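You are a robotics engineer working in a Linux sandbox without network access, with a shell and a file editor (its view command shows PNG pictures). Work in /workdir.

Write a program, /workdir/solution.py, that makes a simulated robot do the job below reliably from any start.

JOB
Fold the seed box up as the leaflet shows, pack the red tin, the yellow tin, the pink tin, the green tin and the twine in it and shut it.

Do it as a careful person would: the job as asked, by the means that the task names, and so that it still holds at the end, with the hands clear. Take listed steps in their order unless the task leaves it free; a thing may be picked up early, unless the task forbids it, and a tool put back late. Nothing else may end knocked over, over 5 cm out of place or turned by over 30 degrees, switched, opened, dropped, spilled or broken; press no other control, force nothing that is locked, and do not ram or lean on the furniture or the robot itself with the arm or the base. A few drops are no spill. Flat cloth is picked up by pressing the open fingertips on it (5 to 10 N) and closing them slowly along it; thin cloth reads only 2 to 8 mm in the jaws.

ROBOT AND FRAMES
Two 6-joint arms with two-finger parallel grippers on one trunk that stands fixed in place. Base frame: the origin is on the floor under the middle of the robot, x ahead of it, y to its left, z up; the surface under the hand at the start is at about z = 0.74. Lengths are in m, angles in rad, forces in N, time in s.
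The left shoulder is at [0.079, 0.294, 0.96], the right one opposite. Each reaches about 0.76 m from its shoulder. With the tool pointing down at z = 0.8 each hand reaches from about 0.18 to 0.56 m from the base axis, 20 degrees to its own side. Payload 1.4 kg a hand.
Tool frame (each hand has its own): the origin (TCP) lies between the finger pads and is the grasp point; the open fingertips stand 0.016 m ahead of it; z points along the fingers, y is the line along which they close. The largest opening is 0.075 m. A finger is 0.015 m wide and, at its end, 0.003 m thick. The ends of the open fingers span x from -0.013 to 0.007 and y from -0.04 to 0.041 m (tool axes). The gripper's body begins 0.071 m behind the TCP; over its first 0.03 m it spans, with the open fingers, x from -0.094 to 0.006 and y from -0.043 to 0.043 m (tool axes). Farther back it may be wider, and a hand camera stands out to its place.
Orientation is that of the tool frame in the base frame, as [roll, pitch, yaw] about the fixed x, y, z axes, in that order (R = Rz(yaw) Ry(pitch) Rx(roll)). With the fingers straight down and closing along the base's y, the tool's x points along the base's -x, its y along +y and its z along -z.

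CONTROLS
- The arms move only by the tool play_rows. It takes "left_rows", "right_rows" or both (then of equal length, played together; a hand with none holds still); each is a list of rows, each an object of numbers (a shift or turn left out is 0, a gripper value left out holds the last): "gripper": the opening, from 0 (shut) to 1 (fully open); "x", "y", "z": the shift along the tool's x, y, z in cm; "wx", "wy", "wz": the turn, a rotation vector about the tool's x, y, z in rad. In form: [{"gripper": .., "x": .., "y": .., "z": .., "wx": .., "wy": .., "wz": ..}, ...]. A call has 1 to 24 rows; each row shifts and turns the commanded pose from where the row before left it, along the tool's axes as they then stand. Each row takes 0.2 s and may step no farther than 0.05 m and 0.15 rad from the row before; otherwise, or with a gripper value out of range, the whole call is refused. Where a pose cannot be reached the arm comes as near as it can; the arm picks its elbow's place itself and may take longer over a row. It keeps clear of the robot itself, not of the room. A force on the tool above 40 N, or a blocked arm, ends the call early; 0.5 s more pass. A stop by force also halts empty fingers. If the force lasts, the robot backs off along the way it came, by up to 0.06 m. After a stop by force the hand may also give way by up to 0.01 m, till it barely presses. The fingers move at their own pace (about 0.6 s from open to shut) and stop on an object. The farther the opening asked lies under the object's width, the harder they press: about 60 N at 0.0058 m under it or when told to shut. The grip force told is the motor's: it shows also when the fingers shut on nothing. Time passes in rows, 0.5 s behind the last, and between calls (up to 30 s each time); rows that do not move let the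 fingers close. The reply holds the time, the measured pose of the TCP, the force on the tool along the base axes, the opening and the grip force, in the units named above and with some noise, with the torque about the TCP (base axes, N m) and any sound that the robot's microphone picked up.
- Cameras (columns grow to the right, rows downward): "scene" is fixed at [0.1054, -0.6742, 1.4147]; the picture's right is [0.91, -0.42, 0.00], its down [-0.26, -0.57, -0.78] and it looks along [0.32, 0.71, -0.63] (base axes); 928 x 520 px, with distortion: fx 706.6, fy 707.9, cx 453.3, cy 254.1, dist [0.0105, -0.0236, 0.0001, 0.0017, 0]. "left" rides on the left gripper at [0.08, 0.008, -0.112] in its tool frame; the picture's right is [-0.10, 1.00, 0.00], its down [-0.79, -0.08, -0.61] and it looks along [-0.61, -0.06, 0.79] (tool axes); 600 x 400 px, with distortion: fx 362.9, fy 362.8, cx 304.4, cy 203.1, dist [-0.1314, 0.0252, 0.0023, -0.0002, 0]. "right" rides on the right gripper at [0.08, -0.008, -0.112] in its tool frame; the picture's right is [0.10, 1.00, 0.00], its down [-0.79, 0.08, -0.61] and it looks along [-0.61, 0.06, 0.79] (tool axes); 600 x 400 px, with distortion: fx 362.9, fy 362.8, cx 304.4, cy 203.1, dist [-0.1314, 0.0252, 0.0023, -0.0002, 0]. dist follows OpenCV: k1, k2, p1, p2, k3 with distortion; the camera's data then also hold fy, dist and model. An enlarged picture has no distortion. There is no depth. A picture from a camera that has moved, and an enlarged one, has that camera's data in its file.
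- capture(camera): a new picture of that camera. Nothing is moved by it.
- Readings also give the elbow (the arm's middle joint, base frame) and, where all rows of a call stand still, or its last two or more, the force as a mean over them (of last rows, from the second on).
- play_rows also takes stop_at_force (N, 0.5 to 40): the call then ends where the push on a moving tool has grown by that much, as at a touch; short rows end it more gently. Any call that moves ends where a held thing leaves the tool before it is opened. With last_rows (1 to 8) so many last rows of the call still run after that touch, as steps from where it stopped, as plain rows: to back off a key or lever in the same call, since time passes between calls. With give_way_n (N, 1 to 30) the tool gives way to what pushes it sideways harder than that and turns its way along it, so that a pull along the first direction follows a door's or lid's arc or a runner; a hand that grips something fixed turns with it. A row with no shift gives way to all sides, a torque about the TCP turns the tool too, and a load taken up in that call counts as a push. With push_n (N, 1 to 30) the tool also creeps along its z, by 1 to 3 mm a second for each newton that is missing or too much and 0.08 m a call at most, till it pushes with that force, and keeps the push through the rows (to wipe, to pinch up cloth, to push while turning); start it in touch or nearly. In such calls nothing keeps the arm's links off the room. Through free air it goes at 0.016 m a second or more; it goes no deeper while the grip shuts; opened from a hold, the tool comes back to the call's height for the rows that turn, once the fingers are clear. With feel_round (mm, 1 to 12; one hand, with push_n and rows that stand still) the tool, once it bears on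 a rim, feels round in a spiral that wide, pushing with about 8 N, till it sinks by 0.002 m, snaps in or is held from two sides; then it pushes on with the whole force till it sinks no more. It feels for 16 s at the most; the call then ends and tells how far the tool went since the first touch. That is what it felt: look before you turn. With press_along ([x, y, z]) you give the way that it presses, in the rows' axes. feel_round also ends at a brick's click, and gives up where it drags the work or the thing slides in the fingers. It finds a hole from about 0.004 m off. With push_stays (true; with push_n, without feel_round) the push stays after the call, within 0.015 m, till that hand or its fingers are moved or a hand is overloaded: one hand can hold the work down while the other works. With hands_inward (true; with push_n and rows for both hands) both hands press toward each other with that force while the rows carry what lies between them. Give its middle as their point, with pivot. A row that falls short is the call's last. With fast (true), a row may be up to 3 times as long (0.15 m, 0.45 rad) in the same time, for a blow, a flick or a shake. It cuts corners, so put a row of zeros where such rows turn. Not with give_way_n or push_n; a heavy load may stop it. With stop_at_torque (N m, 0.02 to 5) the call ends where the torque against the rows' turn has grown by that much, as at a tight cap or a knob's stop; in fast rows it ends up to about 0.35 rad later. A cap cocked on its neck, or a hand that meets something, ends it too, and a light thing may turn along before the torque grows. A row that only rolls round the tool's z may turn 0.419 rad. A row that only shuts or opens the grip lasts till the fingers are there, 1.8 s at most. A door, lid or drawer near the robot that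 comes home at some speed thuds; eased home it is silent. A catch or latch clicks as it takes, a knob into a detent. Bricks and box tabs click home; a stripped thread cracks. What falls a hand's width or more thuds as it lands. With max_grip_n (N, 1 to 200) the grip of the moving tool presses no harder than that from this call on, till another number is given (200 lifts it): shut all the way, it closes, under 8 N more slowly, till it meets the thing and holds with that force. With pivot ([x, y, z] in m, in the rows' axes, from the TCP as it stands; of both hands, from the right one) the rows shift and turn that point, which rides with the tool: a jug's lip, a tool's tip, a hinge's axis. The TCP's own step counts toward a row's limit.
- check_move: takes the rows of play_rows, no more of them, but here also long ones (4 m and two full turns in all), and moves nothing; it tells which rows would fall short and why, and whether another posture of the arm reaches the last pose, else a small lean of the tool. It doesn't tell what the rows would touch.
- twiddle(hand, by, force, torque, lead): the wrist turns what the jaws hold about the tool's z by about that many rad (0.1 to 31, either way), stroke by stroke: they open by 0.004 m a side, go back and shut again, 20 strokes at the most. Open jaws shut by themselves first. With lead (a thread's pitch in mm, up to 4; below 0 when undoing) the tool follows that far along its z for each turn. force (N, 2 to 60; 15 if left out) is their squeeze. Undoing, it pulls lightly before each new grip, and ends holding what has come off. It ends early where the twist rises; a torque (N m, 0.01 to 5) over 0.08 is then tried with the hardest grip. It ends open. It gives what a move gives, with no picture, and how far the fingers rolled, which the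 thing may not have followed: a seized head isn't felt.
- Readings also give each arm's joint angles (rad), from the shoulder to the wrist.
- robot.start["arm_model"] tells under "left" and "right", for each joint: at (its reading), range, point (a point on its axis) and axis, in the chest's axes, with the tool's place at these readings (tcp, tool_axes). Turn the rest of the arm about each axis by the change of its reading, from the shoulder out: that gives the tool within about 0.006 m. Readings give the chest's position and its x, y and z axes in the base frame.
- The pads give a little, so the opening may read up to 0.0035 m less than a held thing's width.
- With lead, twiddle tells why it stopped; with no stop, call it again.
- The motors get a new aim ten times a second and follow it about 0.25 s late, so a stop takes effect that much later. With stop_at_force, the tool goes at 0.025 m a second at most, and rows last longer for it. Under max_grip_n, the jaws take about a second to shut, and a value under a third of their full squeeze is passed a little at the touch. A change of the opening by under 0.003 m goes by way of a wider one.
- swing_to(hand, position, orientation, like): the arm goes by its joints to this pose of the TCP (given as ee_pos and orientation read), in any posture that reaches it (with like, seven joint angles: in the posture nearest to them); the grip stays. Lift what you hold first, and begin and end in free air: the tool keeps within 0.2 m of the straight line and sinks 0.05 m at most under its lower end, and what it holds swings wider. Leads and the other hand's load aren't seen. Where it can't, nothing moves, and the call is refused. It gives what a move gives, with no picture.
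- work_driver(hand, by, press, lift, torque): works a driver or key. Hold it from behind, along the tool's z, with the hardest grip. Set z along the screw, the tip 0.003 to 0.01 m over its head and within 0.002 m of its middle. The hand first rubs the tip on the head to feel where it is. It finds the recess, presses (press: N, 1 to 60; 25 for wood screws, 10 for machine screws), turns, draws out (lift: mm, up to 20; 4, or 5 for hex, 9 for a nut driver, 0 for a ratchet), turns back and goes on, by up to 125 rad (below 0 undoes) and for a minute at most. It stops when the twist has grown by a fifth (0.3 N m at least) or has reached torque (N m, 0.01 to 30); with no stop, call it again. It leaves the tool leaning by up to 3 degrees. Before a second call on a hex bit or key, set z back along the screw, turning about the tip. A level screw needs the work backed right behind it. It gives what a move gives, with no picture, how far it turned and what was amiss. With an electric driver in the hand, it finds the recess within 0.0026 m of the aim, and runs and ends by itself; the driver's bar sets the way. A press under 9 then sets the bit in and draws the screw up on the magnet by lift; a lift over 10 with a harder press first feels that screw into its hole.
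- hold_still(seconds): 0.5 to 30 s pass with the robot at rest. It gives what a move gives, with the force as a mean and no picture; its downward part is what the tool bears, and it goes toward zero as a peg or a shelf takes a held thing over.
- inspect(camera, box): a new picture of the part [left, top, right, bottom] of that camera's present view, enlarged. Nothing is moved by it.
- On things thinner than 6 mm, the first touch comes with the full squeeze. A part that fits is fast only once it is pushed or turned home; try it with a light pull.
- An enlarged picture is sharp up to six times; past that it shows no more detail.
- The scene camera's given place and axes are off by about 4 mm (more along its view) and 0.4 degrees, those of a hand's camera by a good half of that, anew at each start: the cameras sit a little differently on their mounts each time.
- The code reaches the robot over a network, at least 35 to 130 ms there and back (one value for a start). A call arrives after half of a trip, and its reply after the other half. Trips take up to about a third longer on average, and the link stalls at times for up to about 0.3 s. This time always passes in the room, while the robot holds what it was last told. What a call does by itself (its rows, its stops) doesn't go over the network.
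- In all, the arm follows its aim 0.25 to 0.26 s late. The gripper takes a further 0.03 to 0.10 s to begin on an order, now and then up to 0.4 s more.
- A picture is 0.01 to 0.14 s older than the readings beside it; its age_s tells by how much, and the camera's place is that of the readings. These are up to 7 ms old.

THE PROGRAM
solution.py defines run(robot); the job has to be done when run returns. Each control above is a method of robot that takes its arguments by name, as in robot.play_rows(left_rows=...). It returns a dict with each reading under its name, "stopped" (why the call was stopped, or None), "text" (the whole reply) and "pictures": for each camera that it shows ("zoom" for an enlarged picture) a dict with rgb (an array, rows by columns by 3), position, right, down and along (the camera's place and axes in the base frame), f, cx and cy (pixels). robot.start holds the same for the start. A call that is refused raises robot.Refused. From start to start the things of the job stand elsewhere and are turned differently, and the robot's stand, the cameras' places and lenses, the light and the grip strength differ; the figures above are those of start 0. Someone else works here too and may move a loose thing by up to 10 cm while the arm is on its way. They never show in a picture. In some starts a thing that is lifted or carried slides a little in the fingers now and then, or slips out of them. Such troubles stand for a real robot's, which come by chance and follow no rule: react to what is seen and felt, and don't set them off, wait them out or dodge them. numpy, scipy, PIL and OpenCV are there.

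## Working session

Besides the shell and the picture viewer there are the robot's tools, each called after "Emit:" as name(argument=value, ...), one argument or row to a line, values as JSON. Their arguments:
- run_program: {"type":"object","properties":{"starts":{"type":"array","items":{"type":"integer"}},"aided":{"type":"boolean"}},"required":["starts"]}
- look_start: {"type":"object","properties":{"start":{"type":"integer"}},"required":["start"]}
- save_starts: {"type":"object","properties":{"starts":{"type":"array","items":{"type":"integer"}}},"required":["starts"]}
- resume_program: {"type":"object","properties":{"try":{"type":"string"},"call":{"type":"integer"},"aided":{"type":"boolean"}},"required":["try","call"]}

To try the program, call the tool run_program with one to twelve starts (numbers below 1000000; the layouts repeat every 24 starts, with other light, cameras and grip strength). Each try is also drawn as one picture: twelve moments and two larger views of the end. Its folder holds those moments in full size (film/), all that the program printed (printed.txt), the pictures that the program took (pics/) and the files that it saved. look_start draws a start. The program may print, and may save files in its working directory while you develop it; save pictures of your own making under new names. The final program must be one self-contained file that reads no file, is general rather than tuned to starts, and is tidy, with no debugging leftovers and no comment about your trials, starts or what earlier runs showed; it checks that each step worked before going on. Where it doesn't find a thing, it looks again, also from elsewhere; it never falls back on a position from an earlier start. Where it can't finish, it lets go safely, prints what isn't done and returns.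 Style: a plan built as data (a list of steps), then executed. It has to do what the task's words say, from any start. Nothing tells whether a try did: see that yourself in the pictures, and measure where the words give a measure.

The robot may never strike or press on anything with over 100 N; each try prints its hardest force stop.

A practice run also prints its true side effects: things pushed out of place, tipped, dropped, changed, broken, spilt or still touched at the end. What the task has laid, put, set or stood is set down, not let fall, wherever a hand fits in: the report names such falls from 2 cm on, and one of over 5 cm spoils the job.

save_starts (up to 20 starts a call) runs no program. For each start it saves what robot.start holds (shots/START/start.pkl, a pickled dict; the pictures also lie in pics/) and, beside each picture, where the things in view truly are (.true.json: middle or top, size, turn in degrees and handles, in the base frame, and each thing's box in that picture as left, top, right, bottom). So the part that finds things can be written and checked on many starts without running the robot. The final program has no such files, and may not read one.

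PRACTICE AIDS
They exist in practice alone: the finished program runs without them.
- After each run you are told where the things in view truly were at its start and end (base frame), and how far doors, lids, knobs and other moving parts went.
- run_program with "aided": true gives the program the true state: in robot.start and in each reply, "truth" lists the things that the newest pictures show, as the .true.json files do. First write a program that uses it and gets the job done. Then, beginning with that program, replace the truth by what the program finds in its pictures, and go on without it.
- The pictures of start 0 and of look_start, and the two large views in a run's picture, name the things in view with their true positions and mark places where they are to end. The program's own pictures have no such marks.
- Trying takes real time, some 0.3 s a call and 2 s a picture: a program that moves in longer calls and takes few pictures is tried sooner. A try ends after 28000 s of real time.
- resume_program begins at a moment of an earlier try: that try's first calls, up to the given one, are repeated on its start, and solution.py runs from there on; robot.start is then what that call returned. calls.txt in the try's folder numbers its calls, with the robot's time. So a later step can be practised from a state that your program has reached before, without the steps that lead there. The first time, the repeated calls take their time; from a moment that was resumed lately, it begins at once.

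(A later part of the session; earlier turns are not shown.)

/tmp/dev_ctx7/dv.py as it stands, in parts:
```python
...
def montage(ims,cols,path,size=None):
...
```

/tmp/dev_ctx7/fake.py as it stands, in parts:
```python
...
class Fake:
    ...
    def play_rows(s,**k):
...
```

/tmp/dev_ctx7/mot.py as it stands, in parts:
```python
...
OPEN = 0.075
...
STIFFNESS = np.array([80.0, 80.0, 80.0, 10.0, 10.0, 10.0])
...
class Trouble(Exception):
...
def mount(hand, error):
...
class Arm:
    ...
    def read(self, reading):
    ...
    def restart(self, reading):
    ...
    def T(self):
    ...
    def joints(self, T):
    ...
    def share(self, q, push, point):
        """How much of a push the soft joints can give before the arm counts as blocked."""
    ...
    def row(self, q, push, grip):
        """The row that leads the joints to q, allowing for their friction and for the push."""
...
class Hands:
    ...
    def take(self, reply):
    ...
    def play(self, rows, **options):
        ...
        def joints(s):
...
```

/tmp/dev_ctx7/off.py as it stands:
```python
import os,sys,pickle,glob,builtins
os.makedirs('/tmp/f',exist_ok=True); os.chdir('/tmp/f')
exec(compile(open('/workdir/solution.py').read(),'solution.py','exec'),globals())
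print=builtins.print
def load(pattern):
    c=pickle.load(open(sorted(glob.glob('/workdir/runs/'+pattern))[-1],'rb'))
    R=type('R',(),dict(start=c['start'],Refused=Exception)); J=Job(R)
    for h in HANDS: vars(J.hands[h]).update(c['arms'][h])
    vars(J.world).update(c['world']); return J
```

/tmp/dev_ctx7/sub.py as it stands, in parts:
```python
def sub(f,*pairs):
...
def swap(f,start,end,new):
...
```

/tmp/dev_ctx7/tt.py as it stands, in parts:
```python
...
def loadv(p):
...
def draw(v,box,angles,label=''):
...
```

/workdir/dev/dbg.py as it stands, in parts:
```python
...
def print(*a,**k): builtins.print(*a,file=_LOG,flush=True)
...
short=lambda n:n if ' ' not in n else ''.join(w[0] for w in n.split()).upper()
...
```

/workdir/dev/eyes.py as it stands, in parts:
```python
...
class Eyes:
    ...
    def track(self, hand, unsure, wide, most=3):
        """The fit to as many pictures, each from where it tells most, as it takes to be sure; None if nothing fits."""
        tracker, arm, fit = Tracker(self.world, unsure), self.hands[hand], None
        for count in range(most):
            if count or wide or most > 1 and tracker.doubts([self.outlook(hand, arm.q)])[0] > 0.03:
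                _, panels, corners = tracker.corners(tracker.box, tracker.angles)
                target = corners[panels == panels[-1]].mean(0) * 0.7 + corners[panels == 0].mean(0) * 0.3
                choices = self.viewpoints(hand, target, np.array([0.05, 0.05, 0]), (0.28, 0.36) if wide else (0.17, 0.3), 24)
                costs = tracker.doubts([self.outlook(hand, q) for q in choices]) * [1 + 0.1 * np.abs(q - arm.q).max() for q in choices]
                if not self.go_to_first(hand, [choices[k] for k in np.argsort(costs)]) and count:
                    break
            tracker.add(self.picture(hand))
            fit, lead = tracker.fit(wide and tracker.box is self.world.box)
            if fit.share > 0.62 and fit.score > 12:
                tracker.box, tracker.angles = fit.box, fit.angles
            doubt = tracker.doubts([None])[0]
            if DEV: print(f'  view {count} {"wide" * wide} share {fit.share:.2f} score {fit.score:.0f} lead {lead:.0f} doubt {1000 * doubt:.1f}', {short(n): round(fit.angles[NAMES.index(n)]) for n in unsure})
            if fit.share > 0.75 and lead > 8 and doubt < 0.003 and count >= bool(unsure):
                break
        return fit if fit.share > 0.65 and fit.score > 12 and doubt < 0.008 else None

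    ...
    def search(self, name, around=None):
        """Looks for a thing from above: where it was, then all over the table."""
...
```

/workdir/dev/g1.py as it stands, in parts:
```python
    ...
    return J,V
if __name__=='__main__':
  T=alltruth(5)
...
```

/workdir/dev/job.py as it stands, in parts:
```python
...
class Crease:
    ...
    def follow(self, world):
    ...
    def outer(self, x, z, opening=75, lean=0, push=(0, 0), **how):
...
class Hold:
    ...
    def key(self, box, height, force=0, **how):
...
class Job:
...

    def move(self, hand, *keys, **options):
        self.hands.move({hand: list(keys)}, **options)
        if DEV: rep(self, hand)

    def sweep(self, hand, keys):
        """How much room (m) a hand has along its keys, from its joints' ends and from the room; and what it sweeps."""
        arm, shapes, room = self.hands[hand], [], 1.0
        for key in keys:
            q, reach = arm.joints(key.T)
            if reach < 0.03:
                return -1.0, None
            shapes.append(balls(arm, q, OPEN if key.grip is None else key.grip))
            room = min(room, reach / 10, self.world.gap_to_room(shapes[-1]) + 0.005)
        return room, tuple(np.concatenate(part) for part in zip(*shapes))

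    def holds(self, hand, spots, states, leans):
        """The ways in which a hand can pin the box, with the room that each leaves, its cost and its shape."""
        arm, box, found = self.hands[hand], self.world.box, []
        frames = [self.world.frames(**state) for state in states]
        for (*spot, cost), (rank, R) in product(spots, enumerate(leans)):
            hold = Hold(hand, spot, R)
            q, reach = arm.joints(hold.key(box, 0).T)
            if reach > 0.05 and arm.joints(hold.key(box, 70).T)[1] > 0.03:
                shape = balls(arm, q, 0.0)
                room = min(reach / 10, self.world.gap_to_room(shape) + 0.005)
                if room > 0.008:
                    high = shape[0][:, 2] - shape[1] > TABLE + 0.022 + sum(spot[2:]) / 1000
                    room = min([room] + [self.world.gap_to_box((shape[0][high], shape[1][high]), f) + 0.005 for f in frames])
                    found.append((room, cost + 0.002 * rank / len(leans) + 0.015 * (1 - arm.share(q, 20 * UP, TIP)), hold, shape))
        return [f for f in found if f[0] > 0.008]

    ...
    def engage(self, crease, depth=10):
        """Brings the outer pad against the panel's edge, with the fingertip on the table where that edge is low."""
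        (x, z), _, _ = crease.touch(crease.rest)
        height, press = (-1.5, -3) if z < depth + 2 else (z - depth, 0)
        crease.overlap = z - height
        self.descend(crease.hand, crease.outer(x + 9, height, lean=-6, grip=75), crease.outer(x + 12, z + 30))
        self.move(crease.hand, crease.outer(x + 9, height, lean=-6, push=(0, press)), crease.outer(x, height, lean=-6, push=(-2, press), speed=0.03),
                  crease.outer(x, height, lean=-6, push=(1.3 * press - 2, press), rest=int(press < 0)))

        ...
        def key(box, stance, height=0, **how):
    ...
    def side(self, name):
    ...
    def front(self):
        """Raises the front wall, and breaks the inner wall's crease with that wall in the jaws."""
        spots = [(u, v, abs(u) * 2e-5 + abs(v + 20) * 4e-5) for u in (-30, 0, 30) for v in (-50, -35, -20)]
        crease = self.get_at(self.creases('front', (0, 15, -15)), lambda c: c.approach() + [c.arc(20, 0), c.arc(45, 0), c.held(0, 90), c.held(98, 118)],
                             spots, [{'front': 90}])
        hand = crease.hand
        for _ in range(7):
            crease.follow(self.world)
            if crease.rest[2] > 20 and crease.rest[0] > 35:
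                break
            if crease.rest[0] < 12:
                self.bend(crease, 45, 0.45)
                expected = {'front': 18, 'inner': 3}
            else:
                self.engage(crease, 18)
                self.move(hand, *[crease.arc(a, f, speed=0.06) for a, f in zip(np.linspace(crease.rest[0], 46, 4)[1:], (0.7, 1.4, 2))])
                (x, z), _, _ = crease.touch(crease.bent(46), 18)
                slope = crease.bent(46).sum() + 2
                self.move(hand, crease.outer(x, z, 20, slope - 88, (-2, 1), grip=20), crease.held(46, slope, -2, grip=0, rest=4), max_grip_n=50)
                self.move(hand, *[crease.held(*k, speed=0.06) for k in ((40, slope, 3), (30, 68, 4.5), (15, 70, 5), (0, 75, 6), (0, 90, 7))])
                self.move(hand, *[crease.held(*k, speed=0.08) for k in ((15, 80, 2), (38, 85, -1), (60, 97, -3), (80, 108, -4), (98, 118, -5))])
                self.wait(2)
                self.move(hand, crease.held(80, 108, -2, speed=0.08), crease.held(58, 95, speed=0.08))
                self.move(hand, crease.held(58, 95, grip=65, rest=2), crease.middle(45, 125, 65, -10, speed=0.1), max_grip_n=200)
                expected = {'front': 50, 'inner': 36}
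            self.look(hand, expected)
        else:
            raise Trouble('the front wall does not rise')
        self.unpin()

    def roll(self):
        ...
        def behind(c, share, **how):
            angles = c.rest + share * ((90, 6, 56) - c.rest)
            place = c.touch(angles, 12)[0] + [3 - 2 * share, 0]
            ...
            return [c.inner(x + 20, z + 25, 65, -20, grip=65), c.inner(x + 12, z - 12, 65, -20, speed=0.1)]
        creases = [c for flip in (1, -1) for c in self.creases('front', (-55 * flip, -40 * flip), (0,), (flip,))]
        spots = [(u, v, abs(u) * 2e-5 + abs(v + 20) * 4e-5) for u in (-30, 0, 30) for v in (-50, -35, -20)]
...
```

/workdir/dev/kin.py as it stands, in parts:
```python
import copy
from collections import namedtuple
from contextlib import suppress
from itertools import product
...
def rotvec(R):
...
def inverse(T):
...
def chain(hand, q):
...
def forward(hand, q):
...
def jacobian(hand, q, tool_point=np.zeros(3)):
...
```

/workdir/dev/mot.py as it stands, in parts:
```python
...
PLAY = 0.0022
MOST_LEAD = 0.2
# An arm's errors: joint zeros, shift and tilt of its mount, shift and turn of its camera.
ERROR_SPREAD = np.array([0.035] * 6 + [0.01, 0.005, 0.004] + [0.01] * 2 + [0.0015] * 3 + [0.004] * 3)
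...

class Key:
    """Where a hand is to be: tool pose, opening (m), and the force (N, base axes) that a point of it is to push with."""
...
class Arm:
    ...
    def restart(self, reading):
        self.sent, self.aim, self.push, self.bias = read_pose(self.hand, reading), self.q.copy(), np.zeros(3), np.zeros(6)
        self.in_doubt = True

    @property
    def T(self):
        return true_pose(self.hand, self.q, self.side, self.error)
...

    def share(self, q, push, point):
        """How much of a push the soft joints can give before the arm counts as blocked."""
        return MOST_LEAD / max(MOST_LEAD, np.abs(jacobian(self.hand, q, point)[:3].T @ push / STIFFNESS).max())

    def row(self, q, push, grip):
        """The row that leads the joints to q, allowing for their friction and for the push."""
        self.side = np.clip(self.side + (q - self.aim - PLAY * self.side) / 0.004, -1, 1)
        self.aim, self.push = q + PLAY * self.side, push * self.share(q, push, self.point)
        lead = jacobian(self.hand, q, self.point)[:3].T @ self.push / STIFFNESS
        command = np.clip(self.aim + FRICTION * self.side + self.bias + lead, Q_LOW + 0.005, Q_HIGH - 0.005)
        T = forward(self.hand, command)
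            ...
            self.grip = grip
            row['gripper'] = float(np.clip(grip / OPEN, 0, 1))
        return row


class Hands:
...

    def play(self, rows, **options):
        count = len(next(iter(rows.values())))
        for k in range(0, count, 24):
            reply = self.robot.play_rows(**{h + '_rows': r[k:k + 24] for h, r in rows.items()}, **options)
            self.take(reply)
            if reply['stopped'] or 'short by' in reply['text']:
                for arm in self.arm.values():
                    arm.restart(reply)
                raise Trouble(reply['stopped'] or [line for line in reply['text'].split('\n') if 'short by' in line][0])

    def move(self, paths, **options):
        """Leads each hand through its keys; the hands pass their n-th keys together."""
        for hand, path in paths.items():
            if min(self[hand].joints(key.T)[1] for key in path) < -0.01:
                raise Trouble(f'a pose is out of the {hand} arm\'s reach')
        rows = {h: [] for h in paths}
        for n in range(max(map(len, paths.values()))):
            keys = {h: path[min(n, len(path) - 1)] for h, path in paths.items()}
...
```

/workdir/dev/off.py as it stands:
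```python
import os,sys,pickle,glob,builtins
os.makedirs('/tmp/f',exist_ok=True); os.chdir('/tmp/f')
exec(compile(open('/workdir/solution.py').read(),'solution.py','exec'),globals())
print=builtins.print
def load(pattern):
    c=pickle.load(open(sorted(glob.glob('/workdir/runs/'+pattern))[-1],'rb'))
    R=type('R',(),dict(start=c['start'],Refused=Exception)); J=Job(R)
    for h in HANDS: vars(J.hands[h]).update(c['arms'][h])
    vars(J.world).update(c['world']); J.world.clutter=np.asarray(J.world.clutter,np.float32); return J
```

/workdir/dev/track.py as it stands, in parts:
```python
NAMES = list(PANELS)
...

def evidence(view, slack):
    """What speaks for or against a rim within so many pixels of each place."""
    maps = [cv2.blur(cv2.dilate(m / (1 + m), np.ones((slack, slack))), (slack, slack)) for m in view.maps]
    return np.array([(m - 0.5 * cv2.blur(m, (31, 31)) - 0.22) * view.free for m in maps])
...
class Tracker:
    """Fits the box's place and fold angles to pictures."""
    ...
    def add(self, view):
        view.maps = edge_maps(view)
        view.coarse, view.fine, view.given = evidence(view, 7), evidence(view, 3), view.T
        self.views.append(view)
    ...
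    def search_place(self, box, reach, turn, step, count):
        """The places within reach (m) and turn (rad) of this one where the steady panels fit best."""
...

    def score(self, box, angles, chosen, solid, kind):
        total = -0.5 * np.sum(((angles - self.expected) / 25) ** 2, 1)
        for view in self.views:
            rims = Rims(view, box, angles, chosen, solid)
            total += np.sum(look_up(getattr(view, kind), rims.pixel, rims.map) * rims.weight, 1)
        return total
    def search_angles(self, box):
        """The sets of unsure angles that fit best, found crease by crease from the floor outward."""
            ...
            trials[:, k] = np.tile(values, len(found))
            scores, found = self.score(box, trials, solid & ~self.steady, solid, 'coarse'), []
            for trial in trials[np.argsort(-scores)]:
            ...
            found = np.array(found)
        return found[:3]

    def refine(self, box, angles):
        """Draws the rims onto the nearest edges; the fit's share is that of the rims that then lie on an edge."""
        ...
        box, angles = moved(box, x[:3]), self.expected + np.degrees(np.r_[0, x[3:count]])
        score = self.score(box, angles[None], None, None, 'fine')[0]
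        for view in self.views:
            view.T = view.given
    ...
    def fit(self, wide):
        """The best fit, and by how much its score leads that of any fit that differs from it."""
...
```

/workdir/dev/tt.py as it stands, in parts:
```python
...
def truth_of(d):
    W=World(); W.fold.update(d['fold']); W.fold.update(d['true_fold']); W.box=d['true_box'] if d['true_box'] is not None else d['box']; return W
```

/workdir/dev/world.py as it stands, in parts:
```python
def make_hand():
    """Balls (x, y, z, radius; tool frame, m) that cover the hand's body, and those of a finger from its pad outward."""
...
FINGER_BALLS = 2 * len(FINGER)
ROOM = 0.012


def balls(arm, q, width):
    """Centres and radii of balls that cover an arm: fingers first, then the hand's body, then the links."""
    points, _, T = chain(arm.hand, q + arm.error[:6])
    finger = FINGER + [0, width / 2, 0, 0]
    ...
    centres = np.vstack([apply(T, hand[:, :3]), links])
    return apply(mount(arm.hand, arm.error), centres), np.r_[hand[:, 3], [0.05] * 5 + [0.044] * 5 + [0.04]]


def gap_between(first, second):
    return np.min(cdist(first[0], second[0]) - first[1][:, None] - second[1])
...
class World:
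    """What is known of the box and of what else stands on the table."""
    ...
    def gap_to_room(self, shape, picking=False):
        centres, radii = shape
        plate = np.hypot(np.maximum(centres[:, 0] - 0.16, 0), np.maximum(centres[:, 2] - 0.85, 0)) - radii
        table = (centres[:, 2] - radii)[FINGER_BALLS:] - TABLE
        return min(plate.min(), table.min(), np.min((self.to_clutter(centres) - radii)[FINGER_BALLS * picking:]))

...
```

```bash
cd /workdir; for s in 1 2 4 6; do echo "## $s"; grep -v "^  view\|^\[" runs/055_start$s/log.txt | cut -c1-170 | head -24; done; for s in 0 5; do echo "## $s"; grep "^TROU\|^--\|^==\|^surv" runs/055_start$s/log.txt | cut -c1-170 | tr '\n' ' '; done
```

```text
## 1
== 0 find the flat box and the goods
  calibrate [5 5 2 8 4 2 8 1 2 1 2 2 2 1 2 2 2 5]
survey 18 shots; gauge [12.3 -4.4] -1.6 box 329 241 -26
-- call 56 t 102 cpu 73
== 1 far side up
arrange 0.0111 ['left', 25, -1, -15] [10, -50]
look v26 err 0 1 -0 | 
TROUBLE [<1634 in side>, <1545 in raise_panel>, <1541 in get_at>] stopped in row 8 (right hand): the arm was blocked (hand on something outside); the commanded pose is no
look v28 err 0 1 0 | box 328 240 -26
arrange 0.0111 ['left', 25, -1, -15] [10, -50]
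look v29 err -0 1 0 | 
TROUBLE [<1634 in side>, <1545 in raise_panel>, <1541 in get_at>] stopped in row 8 (right hand): the arm was blocked (hand on something outside); the commanded pose is no
look v31 err 0 0 0 | 
arrange 0.0111 ['left', 25, -1, -15] [10, -50]
look v32 err -1 1 -0 | 
TROUBLE [<1634 in side>, <1545 in raise_panel>, <1541 in get_at>] stopped in row 8 (right hand): the arm was blocked (hand on something outside); the commanded pose is no
GIVEN UP
## 2
== 0 find the flat box and the goods
  calibrate [2 3 2 3 2 2 3 3 2 4 2 2 1 2 2 2 2 1 2]
survey 19 shots; gauge [ 3.4 -9.7] -2.3 box 314 3 -29
-- call 56 t 105 cpu 79
== 1 far side up
arrange 0.0095 ['left', 25, -1, -15] [10, -30]
look v26 err -1 2 0 | 
TROUBLE [<1634 in side>, <1545 in raise_panel>, <1541 in get_at>] right hand out of reach, approached as far as the arm can: row 7 (row 7: the arm would meet the robot's 
TROUBLE [<1583 in recover>, <598 in go>, <399 in travel>] right hand out of reach, approached as far as the arm can: row 22 (row 22: joint 4 at its end (1 is at the shoul
look v28 err 0 2 0 | 
arrange 0.0079 ['right', 25, -1, 0] [10, -30]
look v29 err 2 1 0 | 
TROUBLE [<1634 in side>, <1545 in raise_panel>, <1541 in get_at>] left hand out of reach, approached as far as the arm can: row 6 (row 6: the arm would meet the robot's b
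GIVEN UP
## 4
== 0 find the flat box and the goods
  calibrate [3 2 2 2 2 2 3 2 2 2 1 2 2 2 2 2 1 2 4]
survey 19 shots; gauge [ 12.9 -14.4] -1.9 box 357 262 1
-- call 56 t 103 cpu 81
== 1 far side up
arrange 0.0151 ['left', 25, -1, 0] [-20, -50]
look v26 err 2 2 0 | 
TROUBLE [<1634 in side>, <1545 in raise_panel>, <1541 in get_at>] stopped in row 8 (right hand): the arm was blocked (hand on something outside); the commanded pose is no
look v28 err -0 1 0 | box 357 262 1
arrange 0.0151 ['left', 25, -1, 0] [-20, -50]
look v29 err 1 2 0 | 
TROUBLE [<1634 in side>, <1545 in raise_panel>, <1541 in get_at>] stopped in row 8 (right hand): the arm was blocked (hand on something outside); the commanded pose is no
look v31 err 1 0 -1 | box 357 262 2
arrange 0.0151 ['left', 25, -1, 0] [-20, -50]
look v32 err 1 2 -1 | 
TROUBLE [<1634 in side>, <1545 in raise_panel>, <1541 in get_at>] stopped in row 8 (right hand): the arm was blocked (hand on something outside); the commanded pose is no
GIVEN UP
## 6
== 0 find the flat box and the goods
  calibrate [4 2 2 3 1 2 2 2 2 6 1 2 2 1 2 2 3 1 1 6]
survey 20 shots; gauge [-5.9  1.8] -0.1 box 344 137 -23
-- call 56 t 100 cpu 83
== 1 far side up
arrange 0.0161 ['left', 0, -1, 0] [-20, -30]
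look v26 err 2 2 0 | 
TROUBLE [<1634 in side>, <1545 in raise_panel>, <1541 in get_at>] right hand out of reach, approached as far as the arm can: row 7 (row 7: the arm would meet the robot's 
TROUBLE [<1583 in recover>, <598 in go>, <399 in travel>] right hand out of reach, approached as far as the arm can: row 21 (row 21: joint 4 at its end (1 is at the shoul
look v28 err -0 4 0 | 
arrange 0.0154 ['left', 0, -1, 0] [-20, -30]
TROUBLE [<1634 in side>, <1545 in raise_panel>, <1539 in get_at>] right hand out of reach, approached as far as the arm can: row 22 (row 22: the arm would meet the robot'
GIVEN UP
## 0
== 0 find the flat box and the goods survey 19 shots; gauge [-2.4  4.3] 0.5 box 290 97 -7 -- call 56 t 105 cpu 73 == 1 far side up TROUBLE [<1634 in side>, <1545 in raise_panel>, <1541 in get_at>] right hand out of reach, approached as far as the arm can: row 7 (row 7: the arm would meet the robot's  -- call 140 t 273 cpu 38 == 2 slide the box to the working place -- call 157 t 309 cpu 10 == 3 near side up -- call 200 t 387 cpu 16 == 4 far front ear in -- call 222 t 440 cpu 13 == 5 near front ear in -- call 244 t 497 cpu 13 == 6 far back ear in -- call 266 t 551 cpu 13 == 7 near back ear in -- call 288 t 604 cpu 11 == 8 front wall up TROUBLE [<1696 in front>] the front wall does not rise |  -- call 456 t 922 cpu 89 == 9 inner wall rolled over the ears TROUBLE [<1750 in roll>] the front wall does not hold |  TROUBLE [<1715 in roll>, <431 in settle>, <372 in play>] stopped in row 1 (left hand): the force on the tool passed its limit at 44 N (the readings are from after the sto TROUBLE [<1743 in roll>] the tabs do not click into their slots |  ## 5
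== 0 find the flat box and the goods survey 19 shots; gauge [ 0.3 -1.1] 0.6 box 358 67 -8 -- call 56 t 100 cpu 83 == 1 far side up -- call 93 t 170 cpu 15 == 2 slide the box to the working place -- call 107 t 201 cpu 7 == 3 near side up -- call 149 t 283 cpu 20 == 4 far front ear in -- call 171 t 338 cpu 12 == 5 near front ear in -- call 191 t 389 cpu 14 == 6 far back ear in -- call 210 t 442 cpu 12 == 7 near back ear in -- call 231 t 497 cpu 12 == 8 front wall up -- call 303 t 630 cpu 35 == 9 inner wall rolled over the ears TROUBLE [<1750 in roll>] the front wall does not hold |  TROUBLE [<1716 in roll>, <1400 in move>, <394 in move>] stopped in row 2 (left hand): the force on the tool passed its limit at 44 N (the readings are from after the stop TROUBLE [<1716 in roll>, <1400 in move>, <394 in move>] stopped in row 2 (left hand): the force on the tool passed its limit at 42 N (the readings are from after the stop 
```

```bash
cd /workdir; for s in 1 2 4 6 0; do echo "## $s"; grep -m1 -B0 "TROUBLE" runs/055_start$s/log.txt | cut -c70-330; done; grep -n "" runs/055_start1/calls.txt | sed -n '62,70p' | cut -c1-260; cat runs/055_start2/calls.txt | grep -i "reach\|meet" | head -3 | cut -c1-500
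```

```text
## 1
pped in row 8 (right hand): the arm was blocked (hand on something outside); the commanded pose is now the measured one | 
## 2
ht hand out of reach, approached as far as the arm can: row 7 (row 7: the arm would meet the robot's body; short by 0.017 m and 0.052 rad) | box 315 5 -29
## 4
pped in row 8 (right hand): the arm was blocked (hand on something outside); the commanded pose is now the measured one | box 358 262 1
## 6
ht hand out of reach, approached as far as the arm can: row 7 (row 7: the arm would meet the robot's body; short by 0.015 m and 0.052 rad) | box 345 139 -23
## 0
ht hand out of reach, approached as far as the arm can: row 7 (row 7: the arm would meet the robot's body; short by 0.029 m and 0.087 rad) | 
62:62 117.7 s play_rows
63:63 118.4 s play_rows
64:64 119.2 s play_rows
65:65 121.9 s play_rows
66:66 122.0 s inspect
67:67 123.4 s play_rows
68:68 124.8 s play_rows
69:69 126.3 s play_rows
70:70 128.3 s play_rows
```

```bash
cd /workdir; for s in 5 0; do echo "## $s"; sed -n '/== 8/,$p' runs/055_start$s/log.txt | grep -v "^\[.*| $" | cut -c1-150 | awk '/TROUBLE.*does not hold/{print; exit} {print}' | grep -v "^\[" | head -70; done
```

```text
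## 5
== 8 front wall up
arrange 0.0125 ['left', 0, 1, 0] [0, -50]
  view 0  share 0.89 score 39 lead 33 doubt 2.3 {}
look v55 err 4 2 -1 | 
  view 0  share 0.90 score 45 lead 1 doubt 3.4 {'front': 2, 'inner': -4}
  view 1  share 0.93 score 115 lead 122 doubt 1.8 {'front': 0, 'inner': 1}
look v57 err 2 2 -1 | 
  view 0  share 0.89 score 51 lead 41 doubt 3.5 {'front': 11, 'inner': 0}
  view 1  share 0.90 score 143 lead 143 doubt 1.9 {'front': 11, 'inner': -3}
look v59 err 1 3 -1 | 
  view 0  share 0.90 score 43 lead 28 doubt 3.1 {'front': 15, 'inner': -2}
  view 1  share 0.89 score 125 lead 125 doubt 1.8 {'front': 15, 'inner': 0}
look v61 err 2 3 -1 | 
  view 0  share 0.90 score 75 lead 1 doubt 2.4 {'front': 55, 'inner': 22}
  view 1  share 0.92 score 130 lead 2 doubt 1.7 {'front': 49, 'inner': 36}
  view 2  share 0.94 score 214 lead 214 doubt 1.3 {'front': 50, 'inner': 35}
look v64 err 2 2 -1 | 
-- call 303 t 630 cpu 35
== 9 inner wall rolled over the ears
arrange 0.0151 ['left', -55, 1, 0] [0, -50]
  view 0  share 0.92 score 85 lead 85 doubt 2.5 {}
look v65 err 1 2 -1 | box 372 93 2
  view 0  share 0.96 score 66 lead 2 doubt 2.2 {'front': 89, 'inner': 88}
  view 1  share 0.89 score 132 lead 3 doubt 1.7 {'front': 82, 'inner': 99}
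  view 2  share 0.84 score 204 lead 2 doubt 1.3 {'front': 64, 'inner': 99}
look v68 err -1 5 0 front:64/89 inner:99/90 | 
TROUBLE [<1750 in roll>] the front wall does not hold | 
## 0
== 8 front wall up
arrange 0.0129 ['left', 0, 1, 0] [0, -50]
  view 0  share 0.92 score 37 lead 25 doubt 2.4 {}
look v61 err -1 1 1 | 
  view 0  share 0.89 score 43 lead 1 doubt 3.3 {'front': 1, 'inner': -5}
  view 1  share 0.94 score 103 lead 10 doubt 1.9 {'front': -1, 'inner': -1}
look v63 err -2 1 1 | 
  view 0  share 0.90 score 46 lead 2 doubt 3.4 {'front': 1, 'inner': -5}
  view 1  share 0.92 score 122 lead 11 doubt 1.9 {'front': -1, 'inner': -2}
look v65 err -2 2 1 | 
  view 0  share 0.88 score 48 lead 3 doubt 3.3 {'front': 1, 'inner': -7}
  view 1  share 0.93 score 126 lead 4 doubt 2.0 {'front': 0, 'inner': -1}
  view 2  share 0.93 score 187 lead 187 doubt 1.5 {'front': -1, 'inner': -1}
look v68 err -2 1 1 | 
  view 0  share 0.89 score 44 lead 3 doubt 3.6 {'front': 0, 'inner': 0}
  view 1  share 0.88 score 98 lead 8 doubt 2.0 {'front': 0, 'inner': -1}
  view 2  share 0.91 score 163 lead 12 doubt 1.6 {'front': 1, 'inner': -3}
look v71 err -2 0 1 | 
  view 0  share 0.90 score 43 lead 1 doubt 3.4 {'front': 0, 'inner': -2}
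  view 1  share 0.94 score 81 lead 15 doubt 1.9 {'front': -1, 'inner': -2}
look v73 err -2 1 1 | NFE=89
  view 0  share 0.81 score 48 lead 2 doubt 3.3 {'front': 4, 'inner': 16}
  view 1  share 0.89 score 133 lead 3 doubt 2.0 {'front': 2, 'inner': -5}
  view 2  share 0.89 score 219 lead 4 doubt 1.6 {'front': 2, 'inner': -5}
look v76 err -3 2 1 top:3/-1 inner:-5/-1 | 
  view 0  share 0.88 score 47 lead 1 doubt 3.2 {'front': 9, 'inner': 10}
  view 1  share 0.91 score 165 lead 2 doubt 2.1 {'front': 9, 'inner': -5}
  view 2  share 0.92 score 265 lead 8 doubt 1.5 {'front': 9, 'inner': -3}
look v79 err -2 2 1 | 
TROUBLE [<1696 in front>] the front wall does not rise | 
  view 0  share 0.88 score 13 lead 0 doubt 9.5 {'front': 9, 'inner': 0}
  view 1  share 0.90 score 64 lead 64 doubt 2.2 {'front': 10, 'inner': -5}
look v81 err -3 0 1 inner:-5/-0 | box 370 146 4
place [365. 150.] 6.0 room 17
arrange 0.0129 ['left', 0, 1, 0] [0, -50]
  view 0  share 0.87 score 38 lead 36 doubt 2.3 {}
look v82 err -1 0 1 inner:-5/-0 | 
  view 0  share 0.87 score 41 lead 1 doubt 3.1 {'front': 13, 'inner': 5}
  view 1  share 0.90 score 99 lead 99 doubt 1.8 {'front': 14, 'inner': -2}
look v84 err -2 1 1 | 
  view 0  share 0.92 score 81 lead 62 doubt 2.4 {'front': 52, 'inner': 25}
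  view 1  share 0.90 score 147 lead 147 doubt 1.7 {'front': 53, 'inner': 25}
look v86 err -2 3 0 inner:25/37 front:53/49 | 
-- call 456 t 922 cpu 89
== 9 inner wall rolled over the ears
arrange 0.0145 ['left', -55, 1, 0] [0, -50]
  view 0  share 0.92 score 84 lead 84 doubt 2.5 {}
look v87 err -2 3 0 inner:25/37 front:53/48 | 
  view 0  share 0.94 score 66 lead 1 doubt 2.2 {'front': 89, 'inner': 99}
  view 1  share 0.82 score 114 lead 7 doubt 1.5 {'front': 78, 'inner': 101}
  view 2  share 0.83 score 151 lead 9 doubt 1.3 {'front': 79, 'inner': 91}
look v90 err -2 -1 1 front:79/89 | 
TROUBLE [<1750 in roll>] the front wall does not hold | 
```

```bash
cd /workdir; cat > /tmp/p1.py <<'E'
import sys,os; sys.argv=['x']; exec(open('/workdir/dev/dry.py').read())
np.set_printoptions(precision=3)
class Stop(Exception): pass
def pin(J,hold,force):
    a=J.hands[hold.hand]
    for f in (0,force/2,force):
        k=hold.key(J.world.box,0,f); q=a.joints(k.T)[0]; push=k.push*a.share(q,k.push,k.point); lead=jacobian(a.hand,q,k.point)[:3].T@push/STIFFNESS
        e=a.error.copy(); a.error=0*e; c,r=balls(a,q+lead,0.); a.error=e
        g=np.hypot(np.maximum(c[:,0]-.16,0),np.maximum(c[:,2]-.85,0))-r; d=inverse(forward(a.hand,q))@forward(a.hand,q+lead)
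        builtins.print(a.hand,f,'push',push[2].round(1),'lead',lead,'cart',np.linalg.norm(d[:3,3]).round(3),np.linalg.norm(rotvec(d[:3,:3])).round(2),'plate',g.min().round(3),g.argmin(),c[g.argmin()])
    raise Stop
Job.pin=pin
for s in (1,4,2,6,0,5):
    J=load(f'055_start{s}/ck_1_*')
    try: J.side('far side')
    except Stop: pass
E
python3 /tmp/p1.py | grep -v " 0 push"; sed -n '/== 8/,$p' runs/055_start0/log.txt | grep "^\[" | head -16;  sed -n '/== 8/,$p' runs/055_start5/log.txt | grep "^\[" | head -22
```

```text
arrange 0.0111 ['left', 25, -1, -15] [10, -50]
right 10.0 push -10.0 lead [0.    0.065 0.037 0.087 0.081 0.021] cart 0.071 0.2 plate 0.016 91 [0.216 0.14  0.854]
right 20 push -20.0 lead [0.    0.13  0.074 0.173 0.161 0.041] cart 0.14 0.4 plate 0.004 59 [0.179 0.129 0.716]
arrange 0.0151 ['left', 25, -1, 0] [-20, -50]
right 10.0 push -10.0 lead [0.    0.069 0.04  0.09  0.078 0.021] cart 0.076 0.21 plate 0.031 91 [0.231 0.169 0.852]
right 20 push -20.0 lead [0.    0.138 0.079 0.18  0.155 0.043] cart 0.15 0.42 plate 0.021 59 [0.196 0.163 0.708]
arrange 0.0095 ['left', 25, -1, -15] [10, -30]
right 10.0 push -10.0 lead [0.    0.043 0.026 0.112 0.067 0.022] cart 0.055 0.19 plate 0.002 91 [ 0.195 -0.063  0.873]
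right 20 push -17.9 lead [0.    0.077 0.047 0.2   0.12  0.039] cart 0.099 0.34 plate -0.013 59 [ 0.162 -0.054  0.761]
arrange 0.0161 ['left', 0, -1, 0] [-20, -30]
right 10.0 push -10.0 lead [0.    0.059 0.035 0.108 0.077 0.023] cart 0.069 0.21 plate -0.001 91 [0.196 0.074 0.865]
right 20 push -18.5 lead [0.    0.108 0.065 0.2   0.143 0.043] cart 0.127 0.39 plate -0.011 59 [0.164 0.072 0.738]
arrange 0.0075 ['left', 25, -1, -15] [10, -30]
right 10.0 push -10.0 lead [0.    0.052 0.032 0.132 0.05  0.022] cart 0.069 0.22 plate -0.002 59 [0.173 0.014 0.767]
right 20 push -15.2 lead [0.    0.079 0.049 0.2   0.076 0.033] cart 0.104 0.34 plate -0.015 59 [ 0.16  -0.006  0.756]
arrange 0.0129 ['left', 25, -1, 0] [-20, -30]
right 10.0 push -10.0 lead [0.    0.051 0.029 0.086 0.08  0.021] cart 0.056 0.18 plate 0.024 91 [0.222 0.018 0.867]
right 20 push -20.0 lead [0.    0.102 0.059 0.172 0.159 0.043] cart 0.112 0.36 plate 0.013 91 [ 0.213 -0.     0.845]
[618] R -2 -53 -3 e -2 -3 -4 w0.3/40 n 0 0 -17 | box 370 144 4 back=0
[623] L 2 193 2 e 2 0 3 w74.6/0 n 0 0 -2 | 
[624] L 3 180 0 e 3 -4 2 w75.3/1 n 0 -5 -4 | 
[628] L 4 150 58 e 4 -15 0 w69.6/0 n 0 0 -1 | 
[628] L 2 141 76 e 2 -11 1 w53.8/0 n 0 0 -1 | 
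[633] L 0 186 75 e 0 0 2 w72.9/0 n 0 0 -1 | 
[650] L 2 193 1 e 2 0 3 w72.9/0 n 0 0 -2 | 
[651] L 3 180 -0 e 3 -4 1 w73.0/2 n 0 -5 -4 | 
[654] L 4 152 57 e 4 -13 -1 w70.1/0 n 0 0 -0 | 
[655] L 3 141 76 e 3 -10 1 w53.4/0 n 0 0 -0 | 
[656] L -2 129 93 e -2 0 0 w34.7/0 n 0 0 -0 | 
[661] L 0 184 82 e 0 1 2 w74.3/0 n 0 0 -1 | 
[675] L -1 193 -0 e -1 0 1 w74.3/0 n 0 0 -1 | 
[676] L 1 179 -2 e 1 -5 -0 w75.2/2 n 0 -5 -3 | 
[679] L 3 151 56 e 3 -15 -2 w69.4/0 n 0 0 0 | 
[680] L 1 141 75 e 1 -11 0 w53.9/0 n 0 0 -0 | box 370 145 4 NBE=89
[512] R -2 -54 -3 e -2 -4 -5 w0.0/37 n 0 0 -16 | box 371 92 2
[517] L 3 192 2 e 3 -1 3 w75.3/0 n 0 0 -2 | 
[518] L 3 180 -0 e 3 -4 1 w75.3/0 n 0 -5 -4 | 
[521] L 4 146 59 e 4 -19 1 w69.3/0 n 0 1 -1 | top=1 inner=1
[522] L 3 138 78 e 3 -13 3 w52.5/0 n 0 0 -1 | 
[527] L 1 182 76 e 1 -3 1 w74.6/0 n 0 1 -1 | 
[545] L 1 193 0 e 1 0 2 w74.6/0 n 0 0 -1 | 
[547] L 3 179 -1 e 2 -5 0 w74.7/2 n 0 -5 -3 | 
[549] L 2 160 58 e 2 -3 1 w65.2/1 n 0 -2 -0 | inner=10 top=11 front=26
[550] L 1 148 75 e 1 -1 1 w49.1/1 n 0 -2 0 | front=37
[552] L 2 117 92 e 2 -9 2 w35.2/0 n 0 0 -1 | top=-0 front=11 inner=-0
[556] L 1 179 88 e 1 -1 1 w75.1/0 n 0 0 -1 | 
[570] L 3 191 12 e 3 0 3 w75.1/0 n 0 0 -2 | 
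[572] L 2 178 11 e 2 -4 2 w75.1/0 n 0 -1 -1 | 
[574] L 2 152 65 e 2 -1 1 w56.5/1 n 0 -2 -0 | inner=6 top=7 front=37
[575] L 2 137 79 e 2 1 1 w41.1/1 n 0 -2 0 | inner=9 top=10 front=45
[580] L 3 189 68 e 3 0 1 w75.1/0 n 0 0 -1 | inner=-0 top=-1 front=16
[594] L 4 188 13 e 4 -1 3 w75.1/0 n 0 0 -2 | 
[596] L 2 175 13 e 2 -5 3 w75.1/0 n 0 -1 -2 | 
[598] L 3 135 72 e 3 -1 3 w38.7/1 n 0 -2 -1 | inner=7 top=8 front=48
[600] L 3 122 78 e 3 -6 6 w2.0/55 n 0 -1 -1 | front=52
[602] L 3 133 34 e 3 -1 2 w1.9/55 n 0 0 -8 | inner=81 front=-0
```

```bash
cd /workdir; cat > /tmp/t2.py <<'E'
exec(open('/workdir/dev/tt.py').read())
V=[loadv(f'055_start5/v{n:03}') for n in (66,67,68)]
W=World(); W.box=V[0][1]['box']; W.fold=dict(V[0][1]['fold']); t=Tracker(W,['front','inner'])
for v,_ in V: t.add(v)
print(t.expected.round()); e=t.refine(W.box,t.expected); b,_=t.fit(False); print(e.score,e.share,e.angles.round(),b.score,b.angles.round())
for bx in t.search_place(W.box,.018,.1,.0015,2): print((inverse(W.box)@bx)[:2,3]*1000,t.search_angles(bx)[:,1:4])
montage([draw(v,e.box,e.angles) for v,_ in V[1:]]+[draw(v,b.box,b.angles) for v,_ in V[1:]],2,'/tmp/a.png')
E
python3 /tmp/t2.py
```

```text
[ 0. 89. 88. 92. -0. -0.  0. 90. 90. 90.  1. 90. 90. 90. -0.]
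163.31325571941503 0.9541125856150433 [ 0. 90. 88. 90. -0.  0.  0. 89. 90. 90.  1. 90. 90. 89. -1.] 199.00923467932046 [ 0. 82. 88. 98. -1. -0.  0. 89. 89. 90.  1. 91. 88. 88. -0.]
[-1.5  3. ] [[81.5 88.  98. ]
 [90.5 88.  98. ]
 [62.  88.  98. ]]
```

View /tmp/a.png

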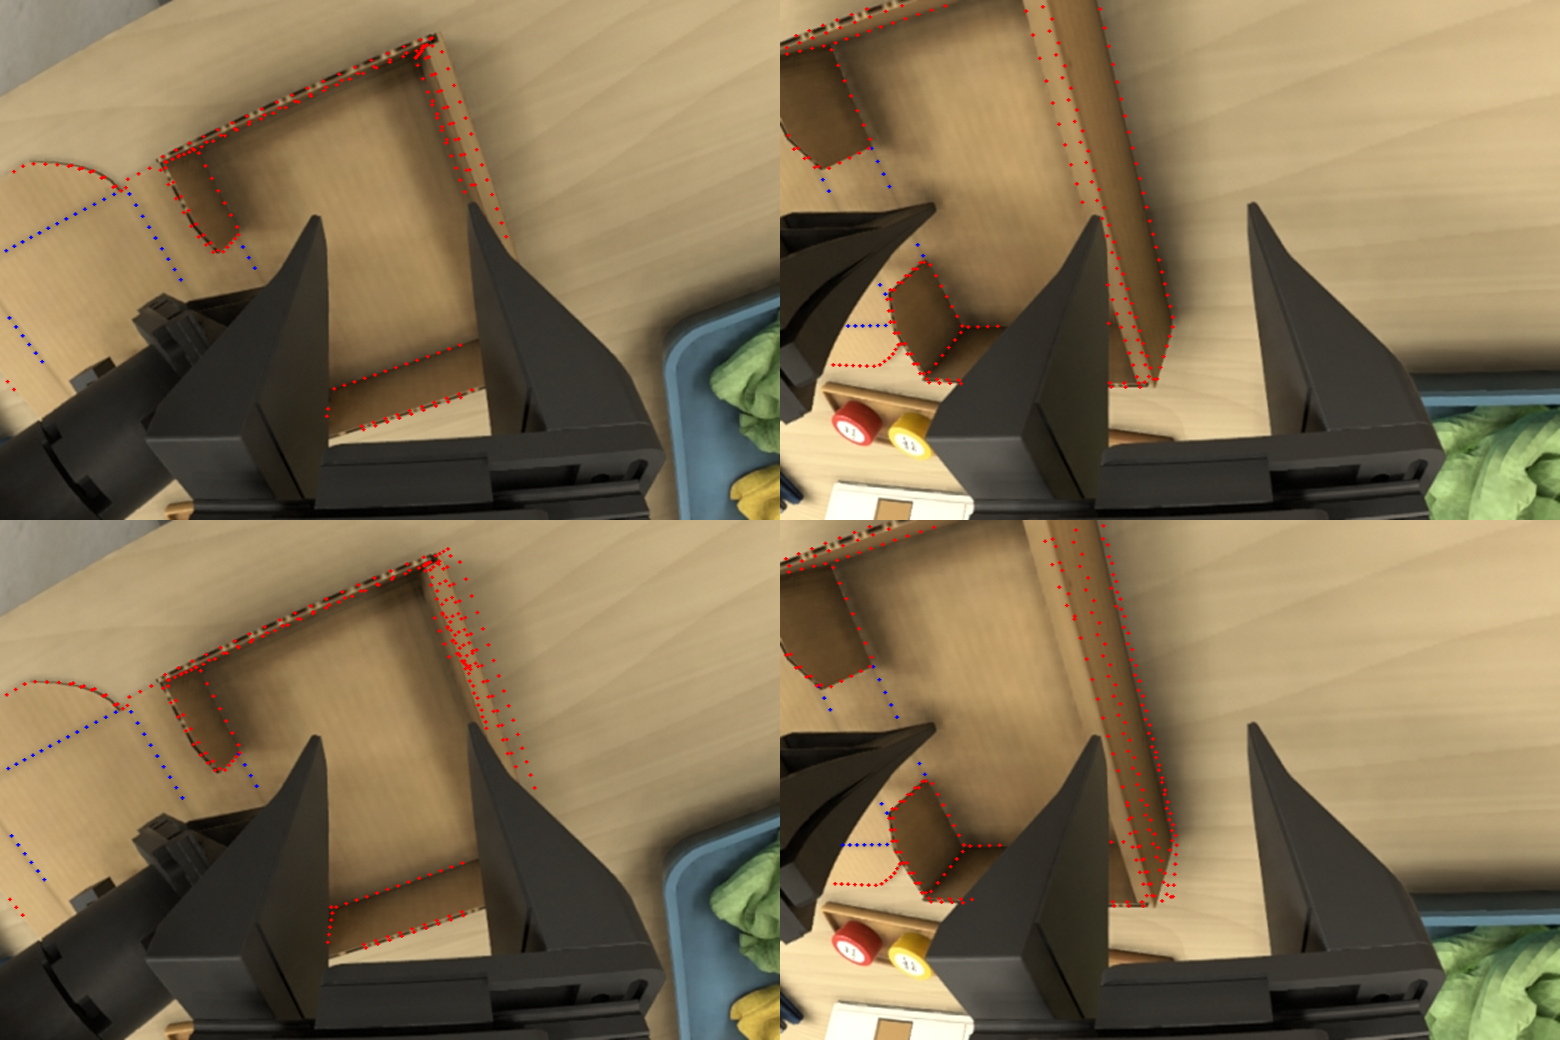

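```bash
cd /workdir; python3 - <<'E'
import sys; sys.path.insert(0,'/workdir/dev')
from sub import *
sub('track.py',"""        score = self.score(box, angles[None], None, None, 'fine')[0]
""","""        score = fitting - 2.2 * (shown - 5 - fitting) - 0.5 * np.sum(((angles - self.expected) / 15) ** 2)
""","        return found[:3]\n","        return [self.angles, *found[:4]] if self.unsure else found\n",
"def score(self, box, angles, chosen, solid, kind):","def score(self, box, angles, chosen, solid):","getattr(view, kind)","view.evidence",", solid, 'coarse')",", solid)",
"view.coarse, view.fine, view.given = evidence(view, 7), evidence(view, 3), view.T","view.evidence, view.given = evidence(view), view.T","view.coarse","view.evidence",
"def evidence(view, slack):","def evidence(view):","within so many pixels of","within a few pixels of","(slack, slack)","(7, 7)")
# hand model moves in front of the arm code
s=open('/workdir/dev/world.py').read(); i=s.index('def make_hand'); j=s.index('def gap_between(')
sub('world.py',s[i:j],'')
hand=s[i:j].replace('ROOM = 0.012\n','').replace("def balls(arm, q, width):","def balls(arm, q, width, as_read=False):").replace(
"    points, _, T = chain(arm.hand, q + arm.error[:6])","    error = 0 * arm.error if as_read else arm.error\n    points, _, T = chain(arm.hand, q + error[:6])").replace("mount(arm.hand, arm.error)","mount(arm.hand, error)")
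sub('mot.py',"class Key:",hand+'''def gap_to_plate(shape):
    """The room between balls and the plate that the arms stand on."""
    centres, radii = shape
    return np.min(np.hypot(np.maximum(centres[:, 0] - 0.16, 0), np.maximum(centres[:, 2] - 0.85, 0)) - radii)


class Key:''')
sub('world.py',"""        plate = np.hypot(np.maximum(centres[:, 0] - 0.16, 0), np.maximum(centres[:, 2] - 0.85, 0)) - radii
""","","min(plate.min(), table.min(),","min(gap_to_plate(shape), table.min(),")
swap('mot.py',"    def share(self","    def row(",'''    def share(self, q, push, point):
        """How much of a push the soft joints can give before the arm counts as blocked or as aimed at the robot itself."""
        J = jacobian(self.hand, q, point)
        lead = J[:3].T @ push / STIFFNESS
        share = 1 / max(1, np.abs(lead).max() / 0.2, np.linalg.norm(J[:3] @ lead) / 0.115, np.linalg.norm(J[3:] @ lead) / 0.35)
        while share * np.linalg.norm(push) > 3 and gap_to_plate(balls(self, q + share * lead, self.width, as_read=True)) < 0.004:
            share *= 0.93
        return share

''')
sub('mot.py',"MOST_LEAD = 0.2\n","",
"""        self.in_doubt = True

    @property""","""
    @property""",
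"""            row['gripper'] = float(np.clip(grip / OPEN, 0, 1))
        return row
""","""            row['gripper'] = float(np.clip(grip / OPEN, 0, 1))
        return row, {name: getattr(self, name) for name in ('sent', 'aim', 'side', 'push', 'point', 'grip')}
""")
swap('mot.py',"    def play(self","    def move(",'''    def play(self, rows, **options):
        """Plays rows; where they end early, the arms' commands are set back to what was played."""
        count = len(next(iter(rows.values())))
        for k in range(0, count, 24):
            reply = self.robot.play_rows(**{h + '_rows': [row for row, _ in r[k:k + 24]] for h, r in rows.items()}, **options)
            self.take(reply)
            trouble = reply['stopped'] or ''.join(line for line in reply['text'].split('\\n') if 'short by' in line)
            if trouble:
                last = re.search(r'row (\\d+)', trouble)
                for hand, played in rows.items():
                    vars(self[hand]).update(played[min(k + int(last[1]), count) - 1 if last else k][1], in_doubt=True)
                for arm in self.arm.values() if reply['stopped'] else ():
                    arm.restart(reply)
                raise Trouble(trouble)

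''')
sub('kin.py',"import copy\n","import copy\nimport re\n")
sub('job.py',"room = min(room, reach / 10, self.world.gap_to_room(shapes[-1]) + 0.005)","room = min(room, reach / 10, self.world.gap_to_room(shapes[-1]) + 0.005, gap_to_plate(balls(arm, q, OPEN, as_read=True)) + 0.005)",
"0.015 * (1 - arm.share","0.025 * (1 - arm.share",
"""        self.move(crease.hand, crease.outer(x + 9, height, lean=-6, push=(0, press)), crease.outer(x, height, lean=-6, push=(-2, press), speed=0.03),
                  crease.outer(x, height, lean=-6, push=(1.3 * press - 2, press), rest=int(press < 0)))""",
"""        self.move(crease.hand, crease.outer(x + 9, height, lean=-6, push=(0, 2.2 * press), rest=int(press < 0)),
                  crease.outer(x, height, lean=-6, push=(-2, press), speed=0.03), crease.outer(x, height, lean=-6, push=(press - 2, press), rest=int(press < 0)))""",
"(-1.5, -3) if z < depth + 2","(-1.5, -4.5) if z < depth + 2",
"for _ in range(7):\n            crease.follow(self.world)\n            if crease.rest[2] > 20","for _ in range(9):\n            crease.follow(self.world)\n            if crease.rest[2] > 20","if crease.rest[0] < 12:","if crease.rest[0] < 9:",
"""        creases = [c for flip in (1, -1) for c""","""        if self.world.fold['front'] > 84 and self.world.fold['inner'] > 75:
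            return
        creases = [c for flip in (1, -1) for c""")
sub('eyes.py',"fit.share > 0.62 and fit.score > 12","fit.share > 0.65","fit.share > 0.65 and fit.score > 12 and doubt","fit.share > 0.68 and doubt")
E
dev/mk d1; cat > dev/reg.py <<'E'
exec(open('/workdir/dev/tt.py').read())
import re
def looks(run):
    n=0; uns=[]; out=[]; g=None
    for l in open(f'/workdir/runs/{run}/log.txt'):
        m=re.match(r"  view (\d) (wide)?.*(\{.*\})",l)
        if m: n=int(m[1])+1; uns=list(eval(m[3])); wide=bool(m[2])
        m=re.match(r'look v(\d+)',l)
        if m and n: out.append((list(range(int(m[1])-n+1,int(m[1])+1)),uns,wide))
    return out
def refit(run,ids,uns,wide):
    V=[loadv(f'{run}/v{n:03}') for n in ids]; W=World(); W.box=V[0][1]['box']; W.fold=dict(V[0][1]['fold']); t=Tracker(W,uns); tf={}; res=[]
    for v,d in V: tf.update(d['true_fold'])
    for v,d in V:
        t.add(v); b,lead=t.fit(wide and t.box is W.box); res.append((b,lead))
        if b.share>.65: t.box,t.angles=b.box,b.angles
    return V,t,tf,res
if __name__=='__main__':
  for run in sys.argv[1:]:
    for ids,uns,wide in looks(run):
        if not uns: continue
        V,t,tf,res=refit(run,ids,uns,wide); b=res[-1][0]
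        err={short(n):f"{b.angles[NAMES.index(n)]:.0f}/{tf[n]:.0f}" for n in uns if n in tf and abs(b.angles[NAMES.index(n)]-tf[n])>3.5}
        print(ids[-1],'/'.join(f'{l:.0f}' for _,l in res),f'{b.share:.2f}',err or '',end=' | ')
    print()
E
python3 dev/reg.py 055_start5 > /tmp/a.txt & python3 dev/reg.py 055_start0; wait; cat /tmp/a.txt
```

```text
28 206/334 0.95  | 32 63/476 0.93  | 34 92/500 0.74  | 36 7/208 0.81  | 39 412/309 0.93  | 42 325/625 0.92  | 44 260/542 0.88  | 48 231/543/1529 0.94  | 52 435/788/1171 0.93  | 56 314/469/828 0.93  | 60 232/393/570 0.90  | 63 6/84 0.94  | 65 0/49 0.92  | 68 11/0/122 0.93  | 71 17/71/106 0.93  | 73 12/107 0.94  | 76 8/81/41 0.89 {'inner': '-5/-1'} | 79 3/8/240 0.91  | 81 5/67 0.93 {'inner': '-5/-0'} | 84 0/195 0.89  | 86 24/336 0.92 {'front': '52/49', 'inner': '25/37'} | 90 10/8/65 0.93  | 93 1/32/21 0.89  | 96 326/306 0.93  | 100 14/13/7 0.95  | 
28 171/231 0.91  | 30 79/330 0.84  | 33 169/404 0.96  | 36 92/206 0.90  | 38 81/156 0.82  | 42 218/880/1457 0.95  | 46 432/823/1241 0.91  | 50 302/751/1240 0.93  | 54 522/897/1398 0.95  | 57 27/85 0.93  | 59 8/320 0.90  | 61 1/286 0.90  | 64 3/26/129 0.94  | 68 7/16/29 0.96 {'inner': '99/90'} | 71 4/40/34 0.93 {'inner': '99/90'} | 75 16/9/21 0.94  | 78 284/620 0.92  | 
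```

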